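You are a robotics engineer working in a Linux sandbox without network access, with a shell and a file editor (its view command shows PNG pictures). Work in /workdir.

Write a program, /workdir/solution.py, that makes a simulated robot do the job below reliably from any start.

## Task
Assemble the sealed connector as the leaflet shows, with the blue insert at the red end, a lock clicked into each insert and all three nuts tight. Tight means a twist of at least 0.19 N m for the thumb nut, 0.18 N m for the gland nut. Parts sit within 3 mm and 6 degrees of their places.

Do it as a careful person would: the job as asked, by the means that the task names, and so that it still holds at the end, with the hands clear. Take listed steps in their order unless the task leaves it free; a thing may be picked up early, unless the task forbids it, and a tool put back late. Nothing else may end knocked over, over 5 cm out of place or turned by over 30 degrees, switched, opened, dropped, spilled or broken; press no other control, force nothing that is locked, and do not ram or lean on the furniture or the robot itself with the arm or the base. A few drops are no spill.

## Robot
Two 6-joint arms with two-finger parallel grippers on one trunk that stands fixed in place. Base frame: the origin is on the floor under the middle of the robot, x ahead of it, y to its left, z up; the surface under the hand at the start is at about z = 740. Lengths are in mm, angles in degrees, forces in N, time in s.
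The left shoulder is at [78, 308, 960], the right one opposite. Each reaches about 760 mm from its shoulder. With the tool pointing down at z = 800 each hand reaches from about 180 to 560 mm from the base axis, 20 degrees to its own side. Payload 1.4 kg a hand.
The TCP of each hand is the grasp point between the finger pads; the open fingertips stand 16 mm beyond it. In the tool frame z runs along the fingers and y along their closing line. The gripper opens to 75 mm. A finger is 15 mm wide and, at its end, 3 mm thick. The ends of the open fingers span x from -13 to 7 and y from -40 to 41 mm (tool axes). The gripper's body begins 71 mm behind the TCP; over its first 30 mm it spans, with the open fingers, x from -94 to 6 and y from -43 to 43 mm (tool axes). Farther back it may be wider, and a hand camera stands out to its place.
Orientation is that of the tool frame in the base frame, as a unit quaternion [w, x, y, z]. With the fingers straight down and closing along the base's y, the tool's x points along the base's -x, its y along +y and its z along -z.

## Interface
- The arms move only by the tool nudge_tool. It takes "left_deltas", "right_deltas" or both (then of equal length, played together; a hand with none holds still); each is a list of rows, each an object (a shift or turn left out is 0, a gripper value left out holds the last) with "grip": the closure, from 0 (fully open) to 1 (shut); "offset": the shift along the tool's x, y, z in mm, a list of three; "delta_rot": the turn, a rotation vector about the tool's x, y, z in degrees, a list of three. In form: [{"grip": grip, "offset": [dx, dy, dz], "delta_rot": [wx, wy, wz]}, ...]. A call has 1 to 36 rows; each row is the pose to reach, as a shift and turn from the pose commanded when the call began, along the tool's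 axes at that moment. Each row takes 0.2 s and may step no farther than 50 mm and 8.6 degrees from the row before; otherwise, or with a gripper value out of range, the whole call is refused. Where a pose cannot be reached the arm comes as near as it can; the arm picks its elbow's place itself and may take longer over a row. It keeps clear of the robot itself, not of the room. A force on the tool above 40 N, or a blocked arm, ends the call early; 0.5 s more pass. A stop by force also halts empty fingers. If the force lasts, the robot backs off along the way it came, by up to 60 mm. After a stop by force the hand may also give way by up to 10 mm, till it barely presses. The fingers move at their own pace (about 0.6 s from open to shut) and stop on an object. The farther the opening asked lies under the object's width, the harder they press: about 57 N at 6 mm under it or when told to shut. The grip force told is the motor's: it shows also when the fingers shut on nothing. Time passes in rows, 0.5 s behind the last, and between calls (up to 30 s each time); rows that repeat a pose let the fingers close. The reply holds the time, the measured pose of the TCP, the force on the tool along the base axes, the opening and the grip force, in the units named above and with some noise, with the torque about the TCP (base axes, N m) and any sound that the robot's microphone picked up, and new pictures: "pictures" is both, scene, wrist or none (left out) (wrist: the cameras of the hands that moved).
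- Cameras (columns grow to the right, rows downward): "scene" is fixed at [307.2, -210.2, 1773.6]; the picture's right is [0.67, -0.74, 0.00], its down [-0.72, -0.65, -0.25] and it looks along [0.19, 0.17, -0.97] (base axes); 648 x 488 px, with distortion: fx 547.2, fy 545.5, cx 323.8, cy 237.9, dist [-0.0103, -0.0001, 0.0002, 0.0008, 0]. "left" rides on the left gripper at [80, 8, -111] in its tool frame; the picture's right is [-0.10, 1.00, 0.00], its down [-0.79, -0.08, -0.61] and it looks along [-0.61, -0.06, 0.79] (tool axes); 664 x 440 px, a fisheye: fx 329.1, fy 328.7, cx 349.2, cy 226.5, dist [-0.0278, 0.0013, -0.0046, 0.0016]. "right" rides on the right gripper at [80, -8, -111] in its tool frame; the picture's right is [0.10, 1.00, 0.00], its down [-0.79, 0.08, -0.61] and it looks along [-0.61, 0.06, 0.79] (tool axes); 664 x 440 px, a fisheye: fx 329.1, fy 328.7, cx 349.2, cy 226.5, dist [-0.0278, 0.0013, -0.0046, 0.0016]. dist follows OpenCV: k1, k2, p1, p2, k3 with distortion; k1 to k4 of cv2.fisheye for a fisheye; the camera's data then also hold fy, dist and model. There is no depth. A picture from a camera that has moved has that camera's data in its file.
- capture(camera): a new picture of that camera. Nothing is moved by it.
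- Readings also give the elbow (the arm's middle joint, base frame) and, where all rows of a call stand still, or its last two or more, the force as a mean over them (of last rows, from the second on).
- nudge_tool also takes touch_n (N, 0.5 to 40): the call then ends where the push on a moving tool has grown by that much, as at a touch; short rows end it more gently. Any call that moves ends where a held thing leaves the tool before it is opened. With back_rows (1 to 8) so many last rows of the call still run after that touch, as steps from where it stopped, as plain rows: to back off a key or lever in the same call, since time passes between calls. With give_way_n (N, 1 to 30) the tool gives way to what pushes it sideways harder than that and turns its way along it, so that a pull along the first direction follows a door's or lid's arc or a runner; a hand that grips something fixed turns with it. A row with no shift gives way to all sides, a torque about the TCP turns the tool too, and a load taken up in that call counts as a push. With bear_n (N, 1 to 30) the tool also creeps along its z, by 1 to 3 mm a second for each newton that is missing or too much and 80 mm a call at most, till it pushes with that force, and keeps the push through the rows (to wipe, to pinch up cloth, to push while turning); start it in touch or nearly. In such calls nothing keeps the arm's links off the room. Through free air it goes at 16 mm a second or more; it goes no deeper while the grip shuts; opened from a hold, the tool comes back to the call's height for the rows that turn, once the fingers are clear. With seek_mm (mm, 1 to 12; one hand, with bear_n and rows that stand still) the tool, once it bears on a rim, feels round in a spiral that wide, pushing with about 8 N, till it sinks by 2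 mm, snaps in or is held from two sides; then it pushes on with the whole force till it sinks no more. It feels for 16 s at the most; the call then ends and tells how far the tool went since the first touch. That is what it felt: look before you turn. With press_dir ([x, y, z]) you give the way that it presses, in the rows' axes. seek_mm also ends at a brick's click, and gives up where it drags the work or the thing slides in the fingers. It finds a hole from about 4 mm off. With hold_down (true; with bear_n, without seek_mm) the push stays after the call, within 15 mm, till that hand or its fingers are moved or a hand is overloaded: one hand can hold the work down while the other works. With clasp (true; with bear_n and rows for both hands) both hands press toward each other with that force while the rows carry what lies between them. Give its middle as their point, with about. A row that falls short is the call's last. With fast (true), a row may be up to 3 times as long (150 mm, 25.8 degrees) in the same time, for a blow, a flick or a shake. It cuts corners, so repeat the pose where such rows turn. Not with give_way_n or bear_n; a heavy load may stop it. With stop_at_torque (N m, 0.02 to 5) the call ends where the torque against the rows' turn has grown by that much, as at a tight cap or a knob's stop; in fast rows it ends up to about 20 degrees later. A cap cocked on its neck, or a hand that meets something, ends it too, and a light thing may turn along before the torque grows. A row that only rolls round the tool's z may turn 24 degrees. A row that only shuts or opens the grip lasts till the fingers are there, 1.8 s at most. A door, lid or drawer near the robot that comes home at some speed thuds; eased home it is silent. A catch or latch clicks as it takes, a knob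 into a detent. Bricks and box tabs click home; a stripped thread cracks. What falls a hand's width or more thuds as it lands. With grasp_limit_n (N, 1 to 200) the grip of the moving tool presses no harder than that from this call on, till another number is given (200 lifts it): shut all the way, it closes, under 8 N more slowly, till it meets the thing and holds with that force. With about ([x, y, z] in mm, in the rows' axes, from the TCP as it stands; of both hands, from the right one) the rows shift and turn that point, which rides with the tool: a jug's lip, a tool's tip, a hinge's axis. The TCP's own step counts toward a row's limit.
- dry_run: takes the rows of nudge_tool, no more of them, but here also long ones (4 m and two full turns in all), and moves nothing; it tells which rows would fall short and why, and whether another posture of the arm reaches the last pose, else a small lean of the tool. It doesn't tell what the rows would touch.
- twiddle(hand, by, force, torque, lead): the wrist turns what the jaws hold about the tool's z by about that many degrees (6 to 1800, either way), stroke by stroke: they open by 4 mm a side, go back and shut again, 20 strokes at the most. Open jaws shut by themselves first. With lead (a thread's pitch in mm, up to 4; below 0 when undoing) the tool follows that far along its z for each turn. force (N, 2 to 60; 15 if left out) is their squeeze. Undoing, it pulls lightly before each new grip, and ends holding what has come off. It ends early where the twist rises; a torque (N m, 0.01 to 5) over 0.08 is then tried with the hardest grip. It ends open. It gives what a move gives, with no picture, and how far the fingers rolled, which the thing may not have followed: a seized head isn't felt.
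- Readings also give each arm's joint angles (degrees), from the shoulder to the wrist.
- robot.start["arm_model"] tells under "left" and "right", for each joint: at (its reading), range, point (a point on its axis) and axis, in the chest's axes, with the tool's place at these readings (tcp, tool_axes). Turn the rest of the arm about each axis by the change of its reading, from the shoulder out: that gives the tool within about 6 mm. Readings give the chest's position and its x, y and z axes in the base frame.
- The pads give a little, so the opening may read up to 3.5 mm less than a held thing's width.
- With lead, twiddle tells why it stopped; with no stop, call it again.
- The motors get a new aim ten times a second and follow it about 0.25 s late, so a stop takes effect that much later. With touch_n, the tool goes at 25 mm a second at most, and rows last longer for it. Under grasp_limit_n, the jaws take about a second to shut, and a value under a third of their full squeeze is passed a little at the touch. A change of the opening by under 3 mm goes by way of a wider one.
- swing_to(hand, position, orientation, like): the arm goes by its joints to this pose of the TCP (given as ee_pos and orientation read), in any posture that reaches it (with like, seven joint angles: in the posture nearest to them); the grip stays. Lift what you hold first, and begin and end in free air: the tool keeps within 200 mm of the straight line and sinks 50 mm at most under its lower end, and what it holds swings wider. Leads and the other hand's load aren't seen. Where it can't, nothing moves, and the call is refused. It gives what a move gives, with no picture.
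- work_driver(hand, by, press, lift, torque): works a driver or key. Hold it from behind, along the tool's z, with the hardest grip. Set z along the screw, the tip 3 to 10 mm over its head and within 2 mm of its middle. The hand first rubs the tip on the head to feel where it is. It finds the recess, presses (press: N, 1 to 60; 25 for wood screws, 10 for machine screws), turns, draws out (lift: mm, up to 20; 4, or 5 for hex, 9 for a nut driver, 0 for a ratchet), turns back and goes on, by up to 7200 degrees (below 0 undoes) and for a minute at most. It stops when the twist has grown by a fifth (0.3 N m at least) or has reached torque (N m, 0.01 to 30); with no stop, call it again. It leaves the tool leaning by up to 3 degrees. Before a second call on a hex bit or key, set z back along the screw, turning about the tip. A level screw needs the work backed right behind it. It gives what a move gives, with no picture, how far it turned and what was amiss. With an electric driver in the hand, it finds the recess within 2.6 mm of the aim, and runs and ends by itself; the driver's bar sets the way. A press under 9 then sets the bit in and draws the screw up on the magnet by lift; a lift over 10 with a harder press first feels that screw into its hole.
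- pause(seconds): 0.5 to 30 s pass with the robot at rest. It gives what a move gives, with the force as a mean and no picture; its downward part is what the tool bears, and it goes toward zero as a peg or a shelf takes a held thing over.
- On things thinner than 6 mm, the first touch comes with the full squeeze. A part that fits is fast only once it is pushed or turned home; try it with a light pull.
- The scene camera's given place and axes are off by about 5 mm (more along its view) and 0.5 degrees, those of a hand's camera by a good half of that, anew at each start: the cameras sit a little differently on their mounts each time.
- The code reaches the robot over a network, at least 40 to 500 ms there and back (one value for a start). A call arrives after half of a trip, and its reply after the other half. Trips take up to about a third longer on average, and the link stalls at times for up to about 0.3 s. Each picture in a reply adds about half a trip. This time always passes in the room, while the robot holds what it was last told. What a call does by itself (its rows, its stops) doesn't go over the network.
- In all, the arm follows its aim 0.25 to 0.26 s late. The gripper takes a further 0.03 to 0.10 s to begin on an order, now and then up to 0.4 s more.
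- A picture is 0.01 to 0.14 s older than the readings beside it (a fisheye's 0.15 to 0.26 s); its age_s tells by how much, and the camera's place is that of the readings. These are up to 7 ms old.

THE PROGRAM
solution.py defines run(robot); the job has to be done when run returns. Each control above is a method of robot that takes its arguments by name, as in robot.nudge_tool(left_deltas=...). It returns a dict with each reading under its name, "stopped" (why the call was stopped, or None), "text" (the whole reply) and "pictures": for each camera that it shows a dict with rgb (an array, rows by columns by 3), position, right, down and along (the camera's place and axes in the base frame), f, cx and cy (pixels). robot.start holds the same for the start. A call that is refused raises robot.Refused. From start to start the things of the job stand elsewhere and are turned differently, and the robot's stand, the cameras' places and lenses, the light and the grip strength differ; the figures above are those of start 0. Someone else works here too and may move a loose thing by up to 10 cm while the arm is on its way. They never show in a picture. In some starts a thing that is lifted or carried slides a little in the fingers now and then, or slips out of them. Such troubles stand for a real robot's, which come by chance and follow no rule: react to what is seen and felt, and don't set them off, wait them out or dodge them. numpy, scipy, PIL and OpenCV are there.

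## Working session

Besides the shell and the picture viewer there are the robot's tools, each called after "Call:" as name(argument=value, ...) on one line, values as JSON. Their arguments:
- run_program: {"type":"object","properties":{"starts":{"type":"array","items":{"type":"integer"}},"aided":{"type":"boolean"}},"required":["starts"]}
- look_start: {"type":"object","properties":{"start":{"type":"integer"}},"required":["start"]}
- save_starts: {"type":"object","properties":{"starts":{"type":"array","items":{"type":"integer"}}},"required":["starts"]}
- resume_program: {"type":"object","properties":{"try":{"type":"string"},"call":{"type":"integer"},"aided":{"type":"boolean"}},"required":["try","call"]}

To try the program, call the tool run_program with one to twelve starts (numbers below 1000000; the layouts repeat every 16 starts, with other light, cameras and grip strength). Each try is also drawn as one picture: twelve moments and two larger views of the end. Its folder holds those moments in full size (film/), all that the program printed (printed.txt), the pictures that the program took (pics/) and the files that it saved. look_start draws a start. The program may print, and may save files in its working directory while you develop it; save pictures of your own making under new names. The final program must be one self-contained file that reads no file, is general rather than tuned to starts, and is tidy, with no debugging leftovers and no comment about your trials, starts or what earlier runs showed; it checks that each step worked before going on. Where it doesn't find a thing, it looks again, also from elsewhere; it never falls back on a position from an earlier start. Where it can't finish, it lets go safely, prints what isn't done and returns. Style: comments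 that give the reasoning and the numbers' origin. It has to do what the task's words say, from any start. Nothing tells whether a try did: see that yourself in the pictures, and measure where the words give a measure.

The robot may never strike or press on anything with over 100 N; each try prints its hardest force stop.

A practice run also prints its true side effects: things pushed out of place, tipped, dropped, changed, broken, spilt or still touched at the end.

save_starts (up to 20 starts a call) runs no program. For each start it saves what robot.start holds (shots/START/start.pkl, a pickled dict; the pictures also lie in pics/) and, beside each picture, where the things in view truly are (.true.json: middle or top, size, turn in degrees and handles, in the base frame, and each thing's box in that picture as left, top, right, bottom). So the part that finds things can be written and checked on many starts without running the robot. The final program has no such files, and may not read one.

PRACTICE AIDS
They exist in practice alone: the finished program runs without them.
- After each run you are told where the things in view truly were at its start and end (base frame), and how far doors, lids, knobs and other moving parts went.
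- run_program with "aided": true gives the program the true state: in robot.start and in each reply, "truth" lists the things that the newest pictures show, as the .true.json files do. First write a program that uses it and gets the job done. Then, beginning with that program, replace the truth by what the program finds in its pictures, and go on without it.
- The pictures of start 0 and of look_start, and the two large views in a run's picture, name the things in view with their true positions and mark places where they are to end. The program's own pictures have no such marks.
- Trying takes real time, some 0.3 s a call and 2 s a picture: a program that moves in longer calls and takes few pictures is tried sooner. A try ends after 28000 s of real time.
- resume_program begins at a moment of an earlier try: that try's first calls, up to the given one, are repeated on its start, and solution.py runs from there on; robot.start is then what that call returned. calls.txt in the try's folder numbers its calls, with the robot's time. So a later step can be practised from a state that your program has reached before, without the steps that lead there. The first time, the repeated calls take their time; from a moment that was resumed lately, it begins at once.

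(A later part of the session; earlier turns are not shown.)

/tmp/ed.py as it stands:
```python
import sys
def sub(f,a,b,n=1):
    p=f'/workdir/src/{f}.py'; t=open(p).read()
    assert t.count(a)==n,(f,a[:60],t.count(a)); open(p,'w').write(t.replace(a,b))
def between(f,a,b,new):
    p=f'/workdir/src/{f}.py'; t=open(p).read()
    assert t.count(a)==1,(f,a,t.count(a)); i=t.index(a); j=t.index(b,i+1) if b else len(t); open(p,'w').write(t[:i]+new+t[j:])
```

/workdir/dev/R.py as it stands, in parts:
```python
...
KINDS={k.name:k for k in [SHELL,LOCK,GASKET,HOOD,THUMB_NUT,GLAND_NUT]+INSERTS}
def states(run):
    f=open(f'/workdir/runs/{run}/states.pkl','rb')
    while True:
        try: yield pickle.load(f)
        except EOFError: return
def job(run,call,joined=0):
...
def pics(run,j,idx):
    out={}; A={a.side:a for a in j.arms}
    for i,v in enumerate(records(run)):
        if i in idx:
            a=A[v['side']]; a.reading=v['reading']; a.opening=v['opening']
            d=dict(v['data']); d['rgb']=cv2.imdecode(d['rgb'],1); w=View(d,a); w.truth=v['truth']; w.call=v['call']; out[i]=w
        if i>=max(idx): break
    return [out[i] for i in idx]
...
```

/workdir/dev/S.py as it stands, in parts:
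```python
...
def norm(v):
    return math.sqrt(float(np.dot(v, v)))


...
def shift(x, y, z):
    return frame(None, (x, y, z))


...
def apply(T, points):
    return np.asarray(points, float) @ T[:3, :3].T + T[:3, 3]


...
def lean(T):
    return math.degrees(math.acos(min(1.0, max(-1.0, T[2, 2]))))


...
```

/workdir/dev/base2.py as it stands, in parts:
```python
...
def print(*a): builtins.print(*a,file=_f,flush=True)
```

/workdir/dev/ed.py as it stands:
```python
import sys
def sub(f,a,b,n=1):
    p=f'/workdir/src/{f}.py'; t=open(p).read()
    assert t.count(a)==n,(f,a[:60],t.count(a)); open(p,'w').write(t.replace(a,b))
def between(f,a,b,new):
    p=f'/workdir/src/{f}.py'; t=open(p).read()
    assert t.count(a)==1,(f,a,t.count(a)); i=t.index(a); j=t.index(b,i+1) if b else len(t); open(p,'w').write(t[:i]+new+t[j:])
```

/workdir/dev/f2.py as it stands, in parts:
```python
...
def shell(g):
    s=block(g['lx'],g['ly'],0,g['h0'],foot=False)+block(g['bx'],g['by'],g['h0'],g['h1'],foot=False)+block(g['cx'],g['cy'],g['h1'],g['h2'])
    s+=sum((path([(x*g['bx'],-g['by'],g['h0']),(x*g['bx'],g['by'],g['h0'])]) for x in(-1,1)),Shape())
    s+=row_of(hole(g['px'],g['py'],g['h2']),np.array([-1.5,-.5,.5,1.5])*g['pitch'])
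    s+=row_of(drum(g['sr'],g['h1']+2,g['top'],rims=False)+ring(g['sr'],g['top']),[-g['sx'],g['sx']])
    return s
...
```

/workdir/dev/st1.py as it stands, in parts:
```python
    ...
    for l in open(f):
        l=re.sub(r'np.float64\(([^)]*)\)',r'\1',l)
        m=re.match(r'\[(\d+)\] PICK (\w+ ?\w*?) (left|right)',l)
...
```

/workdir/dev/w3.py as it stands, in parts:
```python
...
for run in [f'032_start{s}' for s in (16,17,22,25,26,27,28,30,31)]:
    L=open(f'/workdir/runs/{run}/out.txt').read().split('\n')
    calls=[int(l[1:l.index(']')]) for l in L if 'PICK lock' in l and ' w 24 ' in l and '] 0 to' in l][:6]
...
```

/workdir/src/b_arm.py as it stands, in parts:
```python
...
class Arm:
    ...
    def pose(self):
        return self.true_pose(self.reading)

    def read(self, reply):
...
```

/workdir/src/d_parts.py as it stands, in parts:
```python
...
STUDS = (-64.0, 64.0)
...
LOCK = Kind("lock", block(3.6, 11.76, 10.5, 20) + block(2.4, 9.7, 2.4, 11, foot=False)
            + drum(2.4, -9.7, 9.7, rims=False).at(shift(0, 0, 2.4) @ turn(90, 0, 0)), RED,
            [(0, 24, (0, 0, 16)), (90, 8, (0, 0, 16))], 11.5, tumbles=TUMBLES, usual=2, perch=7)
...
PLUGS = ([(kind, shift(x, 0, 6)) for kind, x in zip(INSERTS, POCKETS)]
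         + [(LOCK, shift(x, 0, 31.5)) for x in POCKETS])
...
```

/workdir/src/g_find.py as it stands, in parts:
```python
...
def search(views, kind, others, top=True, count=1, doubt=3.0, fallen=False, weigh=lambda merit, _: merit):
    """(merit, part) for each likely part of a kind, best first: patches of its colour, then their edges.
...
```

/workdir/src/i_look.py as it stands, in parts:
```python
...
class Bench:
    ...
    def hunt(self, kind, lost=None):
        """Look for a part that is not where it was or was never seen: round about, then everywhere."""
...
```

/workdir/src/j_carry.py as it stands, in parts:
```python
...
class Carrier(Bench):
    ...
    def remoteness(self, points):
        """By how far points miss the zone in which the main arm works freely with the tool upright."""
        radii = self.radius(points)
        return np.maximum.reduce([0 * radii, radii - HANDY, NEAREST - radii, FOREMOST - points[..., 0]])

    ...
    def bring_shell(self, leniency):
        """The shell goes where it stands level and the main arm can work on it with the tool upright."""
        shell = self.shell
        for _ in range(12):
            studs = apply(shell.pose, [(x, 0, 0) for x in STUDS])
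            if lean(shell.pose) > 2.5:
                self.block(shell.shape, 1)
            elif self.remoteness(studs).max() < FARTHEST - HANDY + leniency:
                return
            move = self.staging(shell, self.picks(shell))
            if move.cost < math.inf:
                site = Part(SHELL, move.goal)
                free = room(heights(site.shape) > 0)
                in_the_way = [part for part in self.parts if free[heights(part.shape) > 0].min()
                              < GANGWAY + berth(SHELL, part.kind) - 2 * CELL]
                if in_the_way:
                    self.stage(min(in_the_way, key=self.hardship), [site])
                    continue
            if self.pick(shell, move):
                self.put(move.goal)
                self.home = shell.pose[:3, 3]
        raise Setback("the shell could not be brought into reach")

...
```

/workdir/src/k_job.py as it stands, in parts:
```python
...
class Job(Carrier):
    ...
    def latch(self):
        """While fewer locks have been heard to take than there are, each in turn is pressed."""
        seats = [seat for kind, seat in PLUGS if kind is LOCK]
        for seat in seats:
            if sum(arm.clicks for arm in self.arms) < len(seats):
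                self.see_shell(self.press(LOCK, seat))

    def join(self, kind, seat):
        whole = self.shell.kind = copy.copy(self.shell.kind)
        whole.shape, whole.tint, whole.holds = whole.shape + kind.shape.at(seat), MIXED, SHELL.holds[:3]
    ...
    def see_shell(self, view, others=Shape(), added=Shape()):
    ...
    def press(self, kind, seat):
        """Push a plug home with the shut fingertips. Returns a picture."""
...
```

```bash
cd /workdir/dev; export OMP_NUM_THREADS=1; python - <<'E'
from ed import *
sub('j_carry','if lean(shell.pose) > 2.5:','if lean(shell.pose) > 2.5 + leniency / 4:')
sub('k_job','''        """While fewer locks have been heard to take than there are, each in turn is pressed."""
        seats = [seat for kind, seat in PLUGS if kind is LOCK]
        for seat in seats:
            if sum(arm.clicks for arm in self.arms) < len(seats):
                self.see_shell(self.press(LOCK, seat))
''','''        """While fewer locks have been heard to take than there are, each in turn is pressed."""
        seats = [seat for kind, seat in PLUGS if kind is LOCK]
        for seat in seats + seats[::-1]:
            if sum(arm.clicks for arm in self.arms) >= len(seats):
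                return
            self.see_shell(self.press(LOCK, seat))
        print("Not every lock was heard to click, but each has twice been pressed home.")
''')
E
cat > q5.py <<'E'
from R import *
import re
for s in (32,36,19,21,23,24,34,38,43,44,45,47):
    run=f'033_start{s}'; j=job(run,100); L=[];Rm=[]
    for st in states(run):
        if len(st['parts'])<=4: L.append(lean(st['shell'])); Rm.append(j.remoteness(apply(st['shell'],[(x,0,0) for x in STUDS])).max())
    print(s,np.round(L[:6],1),np.round(Rm[:6]))
E
python q5.py
cat > q6.py <<'E'
# replay all hunts of runs with the present code
from R import *
import re
for run in sys.argv[1:]:
    lines=open(f'/workdir/runs/{run}/out.txt').read().split('\n')
    vs=[];seen=0;last=None
    for l in lines:
        m=re.match(r'\[(\d+)\] (\w+) ?(.*)',l)
        if not m: continue
        c,tag,rest=int(m[1]),m[2],m[3]
        if tag=='view': vs.append(int(rest))
        elif tag=='PICK':
            at=np.array(re.search(r'at \[([^]]*)\]',rest)[1].split(),float); to=np.array(re.search(r'to \[([^]]*)\]',rest)[1].split(),float); last=at; vs=[]
        elif tag=='PUT': last=to
        elif tag in('CONFIRM','SETBACK','HAND','FOUND'): vs=[]
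        elif tag=='HUNT' and vs and last is not None:
            seen+=1
            if seen>6: break
            name=rest.split(' [')[0]; kind=KINDS[name]
            j=job(run,c-1); 
            n=13-len(j.parts)
            if c>400: j=job(run,c-1,joined=min(n,12))
            if name=='shell': continue
            lost=min((p for p in j.parts if p.kind is kind),key=lambda p:min(norm(p.pose[:2,3]-at[:2]),norm(p.pose[:2,3]-last[:2])))
            lost.pose=shift(*(last-lost.pose[:3,3])*[1,1,0])@lost.pose
            V=pics(run,j,vs); it=iter(V)
            j.look=lambda *a,**k:[v for v in [next(it,None)] if v]
            out=[]; S.log=lambda *a:out.append(str(a[2]).replace('np.float64',''))
            try: j.hunt(kind,lost)
            except Setback as e: out.append(str(e))
            print(run,c,name,len(vs),'near',last,'\n   was',rest.replace('np.float64','')[len(name):],'\n   now',out[0], '...' if len(out)>1 else '',out[-1] if len(out)>1 else '',flush=True)
E
(python q6.py 033_start19 033_start32 033_start36 033_start23 > /tmp/h1.txt 2>&1 &) ; sleep 3; python q6.py 033_start47 033_start45 033_start43 033_start21 033_start34 > /tmp/h2.txt 2>&1; cat /tmp/h1.txt /tmp/h2.txt | cut -c1-230
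```

```text
32 [0.8 1.  0.3 0.9] [0. 0. 0. 0.]
36 [0.7 0.6 0.6 1. ] [16. 16.  6.  9.]
19 [1.5 0.6 0.3 0.5 0.5 0.5] [12. 13.  7.  7.  7.  7.]
21 [0.9 0.9 0.4 0.4 0.1] [23. 23. 24. 22. 26.]
23 [0.4 0.3 0.4 0.7] [ 8.  8. 15. 23.]
24 [0.7 0.9 0.6 1.2] [1. 2. 5. 1.]
34 [0.2 0.6 0.5 0.2] [ 7.  6.  5. 10.]
38 [0.3 0.3 0.3 0.6] [0. 0. 6. 6.]
43 [1.2 0.3 0.3 0.5 0.6] [11. 10. 15. 13. 15.]
44 [0.6 0.1 0.5 0.7] [16. 18. 29. 33.]
45 [1.3 0.4 0.3 0.3 0.9 0.9] [ 8. 10. 20. 20.  2.  2.]
47 [0.6 0.2 0.1 0.3 0.3 0.3] [ 6.  9.  6. 15. 15. 15.]
033_start19 48 gland nut 3 near [ 363. -229.  740.] 
   was  [((0.89), 412.0, -165.0, 756.0, 180), ((0.45), 676.0, 58.0, 760.0, 90), ((0.4), 630.0, 136.0, 749.0, 90)] 
   now [((0.81), 412.0, -165.0, 742.0, 0), ((0.24), 242.0, -148.0, 760.0, 91), ((0.14), 246.0, -209.0, 759.0, 90)]  
033_start19 323 lock 3 near [300.  50. 740.] 
   was  [((0.71), 300.0, 47.0, 744.0, 0), ((0.54), 767.0, -73.0, 734.0, 0), ((0.22), 726.0, -53.0, 744.0, 0)] 
   now [((0.71), 300.0, 47.0, 744.0, 0)]  
033_start19 773 gland nut 3 near [ 412. -165.  756.] 
   was  [((0.88), 412.0, -165.0, 755.0, 180), ((0.27), 676.0, 198.0, 739.0, 0), ((0.26), 672.0, -6.0, 742.0, 0)] 
   now [((0.79), 412.0, -164.0, 742.0, 0), ((0.06), 493.0, -280.0, 740.0, 0), ((0.02), 434.0, -266.0, 759.0, 90)]  
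033_start19 781 gland nut 3 near [ 412. -165.  755.] 
   was  [((0.92), 412.0, -164.0, 755.0, 179), ((0.25), 679.0, -160.0, 742.0, 0), ((0.24), 676.0, -27.0, 740.0, 0)] 
   now [((0.79), 412.0, -164.0, 742.0, 0), ((0.05), 493.0, -275.0, 743.0, 0), ((0.03), 361.0, -278.0, 753.0, 90)]  
033_start19 789 gland nut 3 near [ 412. -164.  755.] 
   was  [((0.93), 412.0, -164.0, 755.0, 180), ((0.28), 677.0, 199.0, 737.0, 0), ((0.27), 680.0, -169.0, 742.0, 0)] 
   now [((0.77), 412.0, -164.0, 742.0, 0), ((0.09), 499.0, -284.0, 755.0, 90), ((0.07), 485.0, -269.0, 760.0, 90)]  
033_start19 797 gland nut 3 near [ 412. -164.  755.] 
   was  [((0.9), 412.0, -164.0, 756.0, 180), ((0.26), 788.0, 370.0, 761.0, 90), ((0.26), 676.0, -6.0, 742.0, 0)] 
   now [((0.81), 412.0, -164.0, 742.0, 0), ((0.11), 497.0, -289.0, 755.0, 90), ((0.05), 460.0, -279.0, 741.0, 0)]  
033_start32 32 thumb nut 3 near [ 393. -250.  740.] 
   was  [((0.89), 392.0, -250.0, 741.0, 0), ((0.46), 493.0, 152.0, 753.0, 180), ((0.39), 442.0, 145.0, 758.0, 90)] 
   now [((0.89), 392.0, -250.0, 741.0, 0), ((0.44), 408.0, -316.0, 761.0, 90), ((0.44), 394.0, -175.0, 754.0, 90)]  
033_start32 228 lock 3 near [461. 111. 747.] 
   was  [((0.74), 461.0, 112.0, 749.0, 0)] 
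   now [((0.74), 461.0, 112.0, 749.0, 0)]  
033_start32 278 lock 3 near [553. 118. 747.] 
   was  [((0.82), 551.0, 119.0, 750.0, 0), ((0.21), 773.0, -138.0, 744.0, 1), ((0.18), 790.0, -147.0, 741.0, 1)] 
   now [((0.82), 551.0, 119.0, 750.0, 0)]  
033_start32 340 lock 3 near [330.  30. 740.] 
   was  [((0.94), 424.0, -369.0, 736.0, 0), ((0.69), 336.0, 32.0, 749.0, 90), ((0.23), 781.0, -140.0, 769.0, 90)] 
   now [((0.69), 336.0, 32.0, 749.0, 90), ((0.14), 303.0, 6.0, 752.0, 90)]  
033_start32 345 lock 3 near [ 424. -369.  736.] 
   was  [] 
   now [] ... no lock was found
033_start32 347 lock 5 near [ 424. -369.  736.] 
   was  [((0.84), 336.0, 27.0, 744.0, 90), ((0.35), 326.0, 8.0, 760.0, 180), ((0.17), 333.0, -28.0, 748.0, 0)] 
   now [] ... [((0.84), 336.0, 27.0, 744.0, 90), ((0.34), 328.0, 8.0, 742.0, 0), ((0.17), 333.0, -28.0, 748.0, 0)]
033_start36 127 white insert 3 near [295. -13. 748.] 
   was  [((0.91), 300.0, -138.0, 741.0, 1), ((0.43), 712.0, -38.0, 752.0, 90), ((0.38), 681.0, -12.0, 755.0, 90)] 
   now [((0.91), 300.0, -138.0, 741.0, 1), ((0.32), 317.0, -92.0, 762.0, 92), ((0.23), 325.0, -85.0, 777.0, 179)]  
033_start36 225 lock 3 near [529. 284. 741.] 
   was  [((0.81), 530.0, 286.0, 742.0, 0)] 
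   now [((0.81), 530.0, 286.0, 742.0, 0)]  
033_start36 271 lock 3 near [ 300. -150.  740.] 
   was  [((0.81), 302.0, -155.0, 745.0, 90), ((0.32), 783.0, -29.0, 744.0, 90), ((0.23), 769.0, -18.0, 754.0, 90)] 
   now [((0.81), 302.0, -155.0, 745.0, 90)]  
033_start23 123 white insert 3 near [390. -40. 740.] 
   was  [((0.83), 390.0, -41.0, 744.0, 1), ((0.51), 672.0, -213.0, 774.0, 180), ((0.47), 696.0, -243.0, 757.0, 90)] 
   now [((0.83), 390.0, -41.0, 744.0, 0), ((0.38), 405.0, -17.0, 744.0, 91), ((0.26), 250.0, -55.0, 762.0, 90)]  
033_start47 347 lock 3 near [526. 198. 746.] 
   was  [((0.86), 525.0, 199.0, 749.0, 0), ((0.07), 543.0, 185.0, 727.0, 90)] 
   now [((0.86), 525.0, 199.0, 749.0, 0), ((0.07), 543.0, 185.0, 727.0, 90)]  
033_start47 752 gland nut 3 near [ 309. -153.  740.] 
   was  [((0.84), 316.0, -226.0, 755.0, 180), ((0.63), 715.0, 192.0, 744.0, 0), ((0.45), 712.0, -170.0, 764.0, 90)] 
   now [((0.81), 316.0, -227.0, 742.0, 0), ((0.05), 378.0, -273.0, 743.0, 0), ((0.02), 275.0, -270.0, 739.0, 0)]  
033_start47 776 gland nut 3 near [320.   1. 757.] 
   was  [((0.68), 317.0, 19.0, 762.0, 90), ((0.37), 709.0, -168.0, 767.0, 90), ((0.27), 717.0, -6.0, 765.0, 180)] 
   now [((0.62), 317.0, 20.0, 762.0, 90), ((0.22), 249.0, -56.0, 764.0, 90)] ... [((0.62), 317.0, 20.0, 762.0, 90), ((0.37), 706.0, -181.0, 767.0, 90), ((0.21), 721.0, -161.0, 750.0, 1)]
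033_start47 781 gland nut 3 near [317.  19. 762.] 
   was  [((0.72), 317.0, 18.0, 761.0, 90), ((0.33), 717.0, -163.0, 744.0, 0), ((0.29), 718.0, -5.0, 765.0, 180)] 
   now [((0.67), 317.0, 18.0, 761.0, 90), ((0.04), 263.0, -71.0, 766.0, 90)]  
033_start47 786 gland nut 3 near [317.  18. 761.] 
   was  [((0.67), 317.0, 19.0, 762.0, 90), ((0.34), 719.0, -168.0, 744.0, 0), ((0.26), 718.0, -27.0, 765.0, 180)] 
   now [((0.63), 317.0, 18.0, 760.0, 90), ((0.14), 259.0, -59.0, 761.0, 90)] ... [((0.63), 317.0, 18.0, 760.0, 90), ((0.34), 719.0, -168.0, 744.0, 0), ((0.25), 717.0, 14.0, 745.0, 0)]
033_start47 791 gland nut 3 near [317.  19. 762.] 
   was  [((0.69), 318.0, 2.0, 762.0, 90), ((0.36), 718.0, -167.0, 745.0, 0), ((0.31), 719.0, -31.0, 765.0, 180)] 
   now [((0.65), 317.0, 18.0, 760.0, 90), ((0.15), 259.0, -58.0, 759.0, 90)]  
033_start45 537 thumb nut 3 near [ 400. -200.  739.] 
   was  [((0.85), 295.0, -88.0, 752.0, 90), ((0.59), 492.0, 477.0, 765.0, 180), ((0.56), 458.0, -151.0, 740.0, 0)] 
   now [((0.83), 457.0, -150.0, 742.0, 0), ((0.23), 441.0, -94.0, 750.0, 90), ((0.21), 422.0, -109.0, 755.0, 90)]  
033_start45 559 thumb nut 3 near [295. -88. 752.] 
   was  [((0.82), 456.0, -146.0, 740.0, 0), ((0.48), 349.0, 91.0, 740.0, 0), ((0.4), 410.0, 368.0, 757.0, 90)] 
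   now [((0.39), 349.0, -31.0, 740.0, 0), ((0.39), 306.0, -161.0, 751.0, 90), ((0.37), 334.0, 7.0, 752.0, 90)] ... [((0.82), 456.0, -146.0, 740.0, 0), ((0.48), 349.0, 91.0, 740.0, 0), ((0.4), 410.0, 368.0, 757.0, 90)]
033_start43 111 green insert 3 near [518.  51. 740.] 
   was  [((0.92), 450.0, 107.0, 743.0, 0)] 
   now [((0.92), 450.0, 107.0, 743.0, 0)]  
033_start43 289 lock 3 near [310.  30. 740.] 
   was  [((0.87), 308.0, 34.0, 749.0, 90), ((0.12), 693.0, -23.0, 754.0, 180), ((0.06), 648.0, 129.0, 759.0, 90)] 
   now [((0.87), 308.0, 34.0, 749.0, 90)]  
033_start21 412 hood 3 near [ 569. -149.  740.] 
   was  [((0.95), 521.0, -192.0, 741.0, 0), ((0.26), 672.0, -55.0, 769.0, 90), ((0.14), 778.0, 334.0, 759.0, 90)] 
   now [((0.95), 521.0, -192.0, 741.0, 0), ((0.19), 493.0, -144.0, 762.0, 90), ((0.17), 613.0, -170.0, 763.0, 90)]  
033_start34 264 lock 3 near [378. 113. 739.] 
   was  [((0.83), 377.0, 107.0, 749.0, 0), ((0.44), 784.0, -178.0, 741.0, 90), ((0.37), 366.0, 116.0, 736.0, 90)] 
   now [((0.83), 377.0, 107.0, 749.0, 0), ((0.37), 366.0, 116.0, 736.0, 90)]  
033_start34 311 lock 3 near [470. 106. 747.] 
   was  [((0.75), 469.0, 107.0, 751.0, 0), ((0.47), 461.0, 100.0, 743.0, 90), ((0.25), 698.0, -131.0, 734.0, 0)] 
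   now [((0.75), 469.0, 107.0, 751.0, 0), ((0.47), 461.0, 100.0, 743.0, 90)]  
```

```bash
cd /workdir; ls; ls dev src; wc -l src/*; cat dev/build.py; cat dev/smoke.py
```

```text
dev
pics
runs
shots
solution.py
src
start0
dev:
H.py
R.py
S.py
base.py
base2.py
build.py
c1.py
cal.pkl
conv.py
d1.py
d2.py
d3.py
d4.py
d5.py
d6.py
d7.py
d8.py
d9.py
e1.py
e10.py
e11.py
e12.py
e2.py
e3.py
e4.py
e5.py
e6.py
e7.py
e8.py
e9.py
ed.py
f1.py
f2.py
f3.py
f4.py
f5.py
f6.py
f7.py
f8.py
g1.py
g2.py
g3.py
g4.py
g5.py
k1.py
k2.py
k3.py
k4.py
k5.py
k6.py
kin0.py
lay.py
lay2.py
lg.sh
mk.sh
p1.py
p2.py
parts0.py
q1.py
q2.py
q3.py
q4.py
q5.py
q6.py
seg.sh
show.py
smoke.py
st1.py
t1.py
t2.py
t3.py
t4.py
t5.py
view.py
vis0.py
w1.py
w2.py
w3.py
x0.py
x1.py
x10.py
x11.py
x12.py
x2.py
x3.py
x4.py
x5.py
x6.py
x7.py
x8.py
x9.py
x_probe.py
x_survey.py
y1.py

src:
a_geom.py
b_arm.py
c_model.py
d_parts.py
e_view.py
f_calib.py
g_find.py
h_plan.py
i_look.py
j_carry.py
k_job.py
z_dbg.py
   108 src/a_geom.py
   177 src/b_arm.py
   127 src/c_model.py
   100 src/d_parts.py
   275 src/e_view.py
    84 src/f_calib.py
   246 src/g_find.py
   142 src/h_plan.py
   154 src/i_look.py
   276 src/j_carry.py
   409 src/k_job.py
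    40 src/z_dbg.py
  2138 total
import sys,glob,re
# build.py [final|dbg] [extra files...] : joins src/*.py into solution.py
mode=sys.argv[1]; extra=sys.argv[2:]
files=sorted(f for f in glob.glob('/workdir/src/*.py') if not f.endswith('z_dbg.py'))
txt=''.join(open(f).read() for f in files)
if mode=='final':
    txt=''.join(l for l in txt.splitlines(True) if not l.rstrip().endswith('# DBG'))
else:
    txt+='\n'+open('/workdir/src/z_dbg.py').read()
for f in extra: txt+='\n'+open(f).read()
open('/workdir/dev/S.py' if mode=='lib' else '/workdir/solution.py','w').write(txt)
# the whole job on a kinematic stand-in: finds Python errors only
import sys; A0=sys.argv[1:]; sys.argv=sys.argv[:1]
from p2 import *
from scipy.spatial.transform import Rotation
class Kin(Fake):
    class Refused(Exception): pass
    def nudge_tool(s,**k):
        side='left' if 'left_deltas' in k else 'right'; rows=k[side+'_deltas']; arm=s.arms[side]; s.calls+=1
        P=np.eye(4)
        for r in rows:
            Q=twist(np.r_[r['offset'],r['delta_rot']]); d,a=gap(P,Q); P=Q
            if d>50*(1+2*k.get('fast',0)) or a>(24 if 'stop_at_torque' in k else 8.6*(1+2*k.get('fast',0))): raise s.Refused('step')
        T=arm.aim@P; x,y,z,w=Rotation.from_matrix(T[:3,:3]).as_quat(); o=arm.opening
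        if 'grip' in rows[-1]: o=75*(1-rows[-1]['grip']); o=o or s.width
        heard='heard: snap' if rng.random()<.05 else ''
        return {side+'_orientation':[w,x,y,z],side+'_ee_pos':T[:3,3],side+'_grip_width':o,side+'_wrist_force':[0,0,rng.choice([0,0,0,30])],side+'_ft_torque':[0,0,rng.choice([0,.6])],'text':heard,'stopped':'x' if 'stop_at_torque' in k and rng.random()<.3 else None,'pictures':{}}
class J(Job):
    def survey(s): pass
    def look(s,arm,point,*a): return [None]
    def watch(s,*a): pass
    def measure(s): pass
    def see_shell(s,*a,**k): pass
    def confirm(s,*a): return True
    def pick(s,part,move): robot.width=move.grip.width-1 if move.grip else 0; return Job.pick(s,part,move)
    def screw(s,kind,seat): robot.width=kind.size[0]-1; return Job.screw(s,kind,seat)
    def inspect(s,views,kind,seat,likely=0):
        list(views)
        if rng.random()<.15: raise Setback('smoke')
        return likely+rng.choice([0,0,0,2,4]+[-10]*(kind is THUMB_NUT))
Arm.picture=lambda s:None
rng=np.random.default_rng(int(A0[0])); n=int(A0[1])
d=setup(n); robot=Kin(d.arms[0].robot.start); robot.calls=0; j=J(robot); robot.arms={a.side:a for a in j.arms}
j.shell,j.parts,j.top,j.clutter,j.main,j.home=d.shell,d.parts,d.top,d.clutter,j.arms[1],d.shell.pose[:3,3]
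S.log=lambda *a:(print(a[-1]) if a[0]=='SETBACK' and a[-1] else 0); S.snapshot=lambda j:0; S.extra=lambda r:''; S.truth=lambda *a:''
print(j.assemble(),robot.calls)
```

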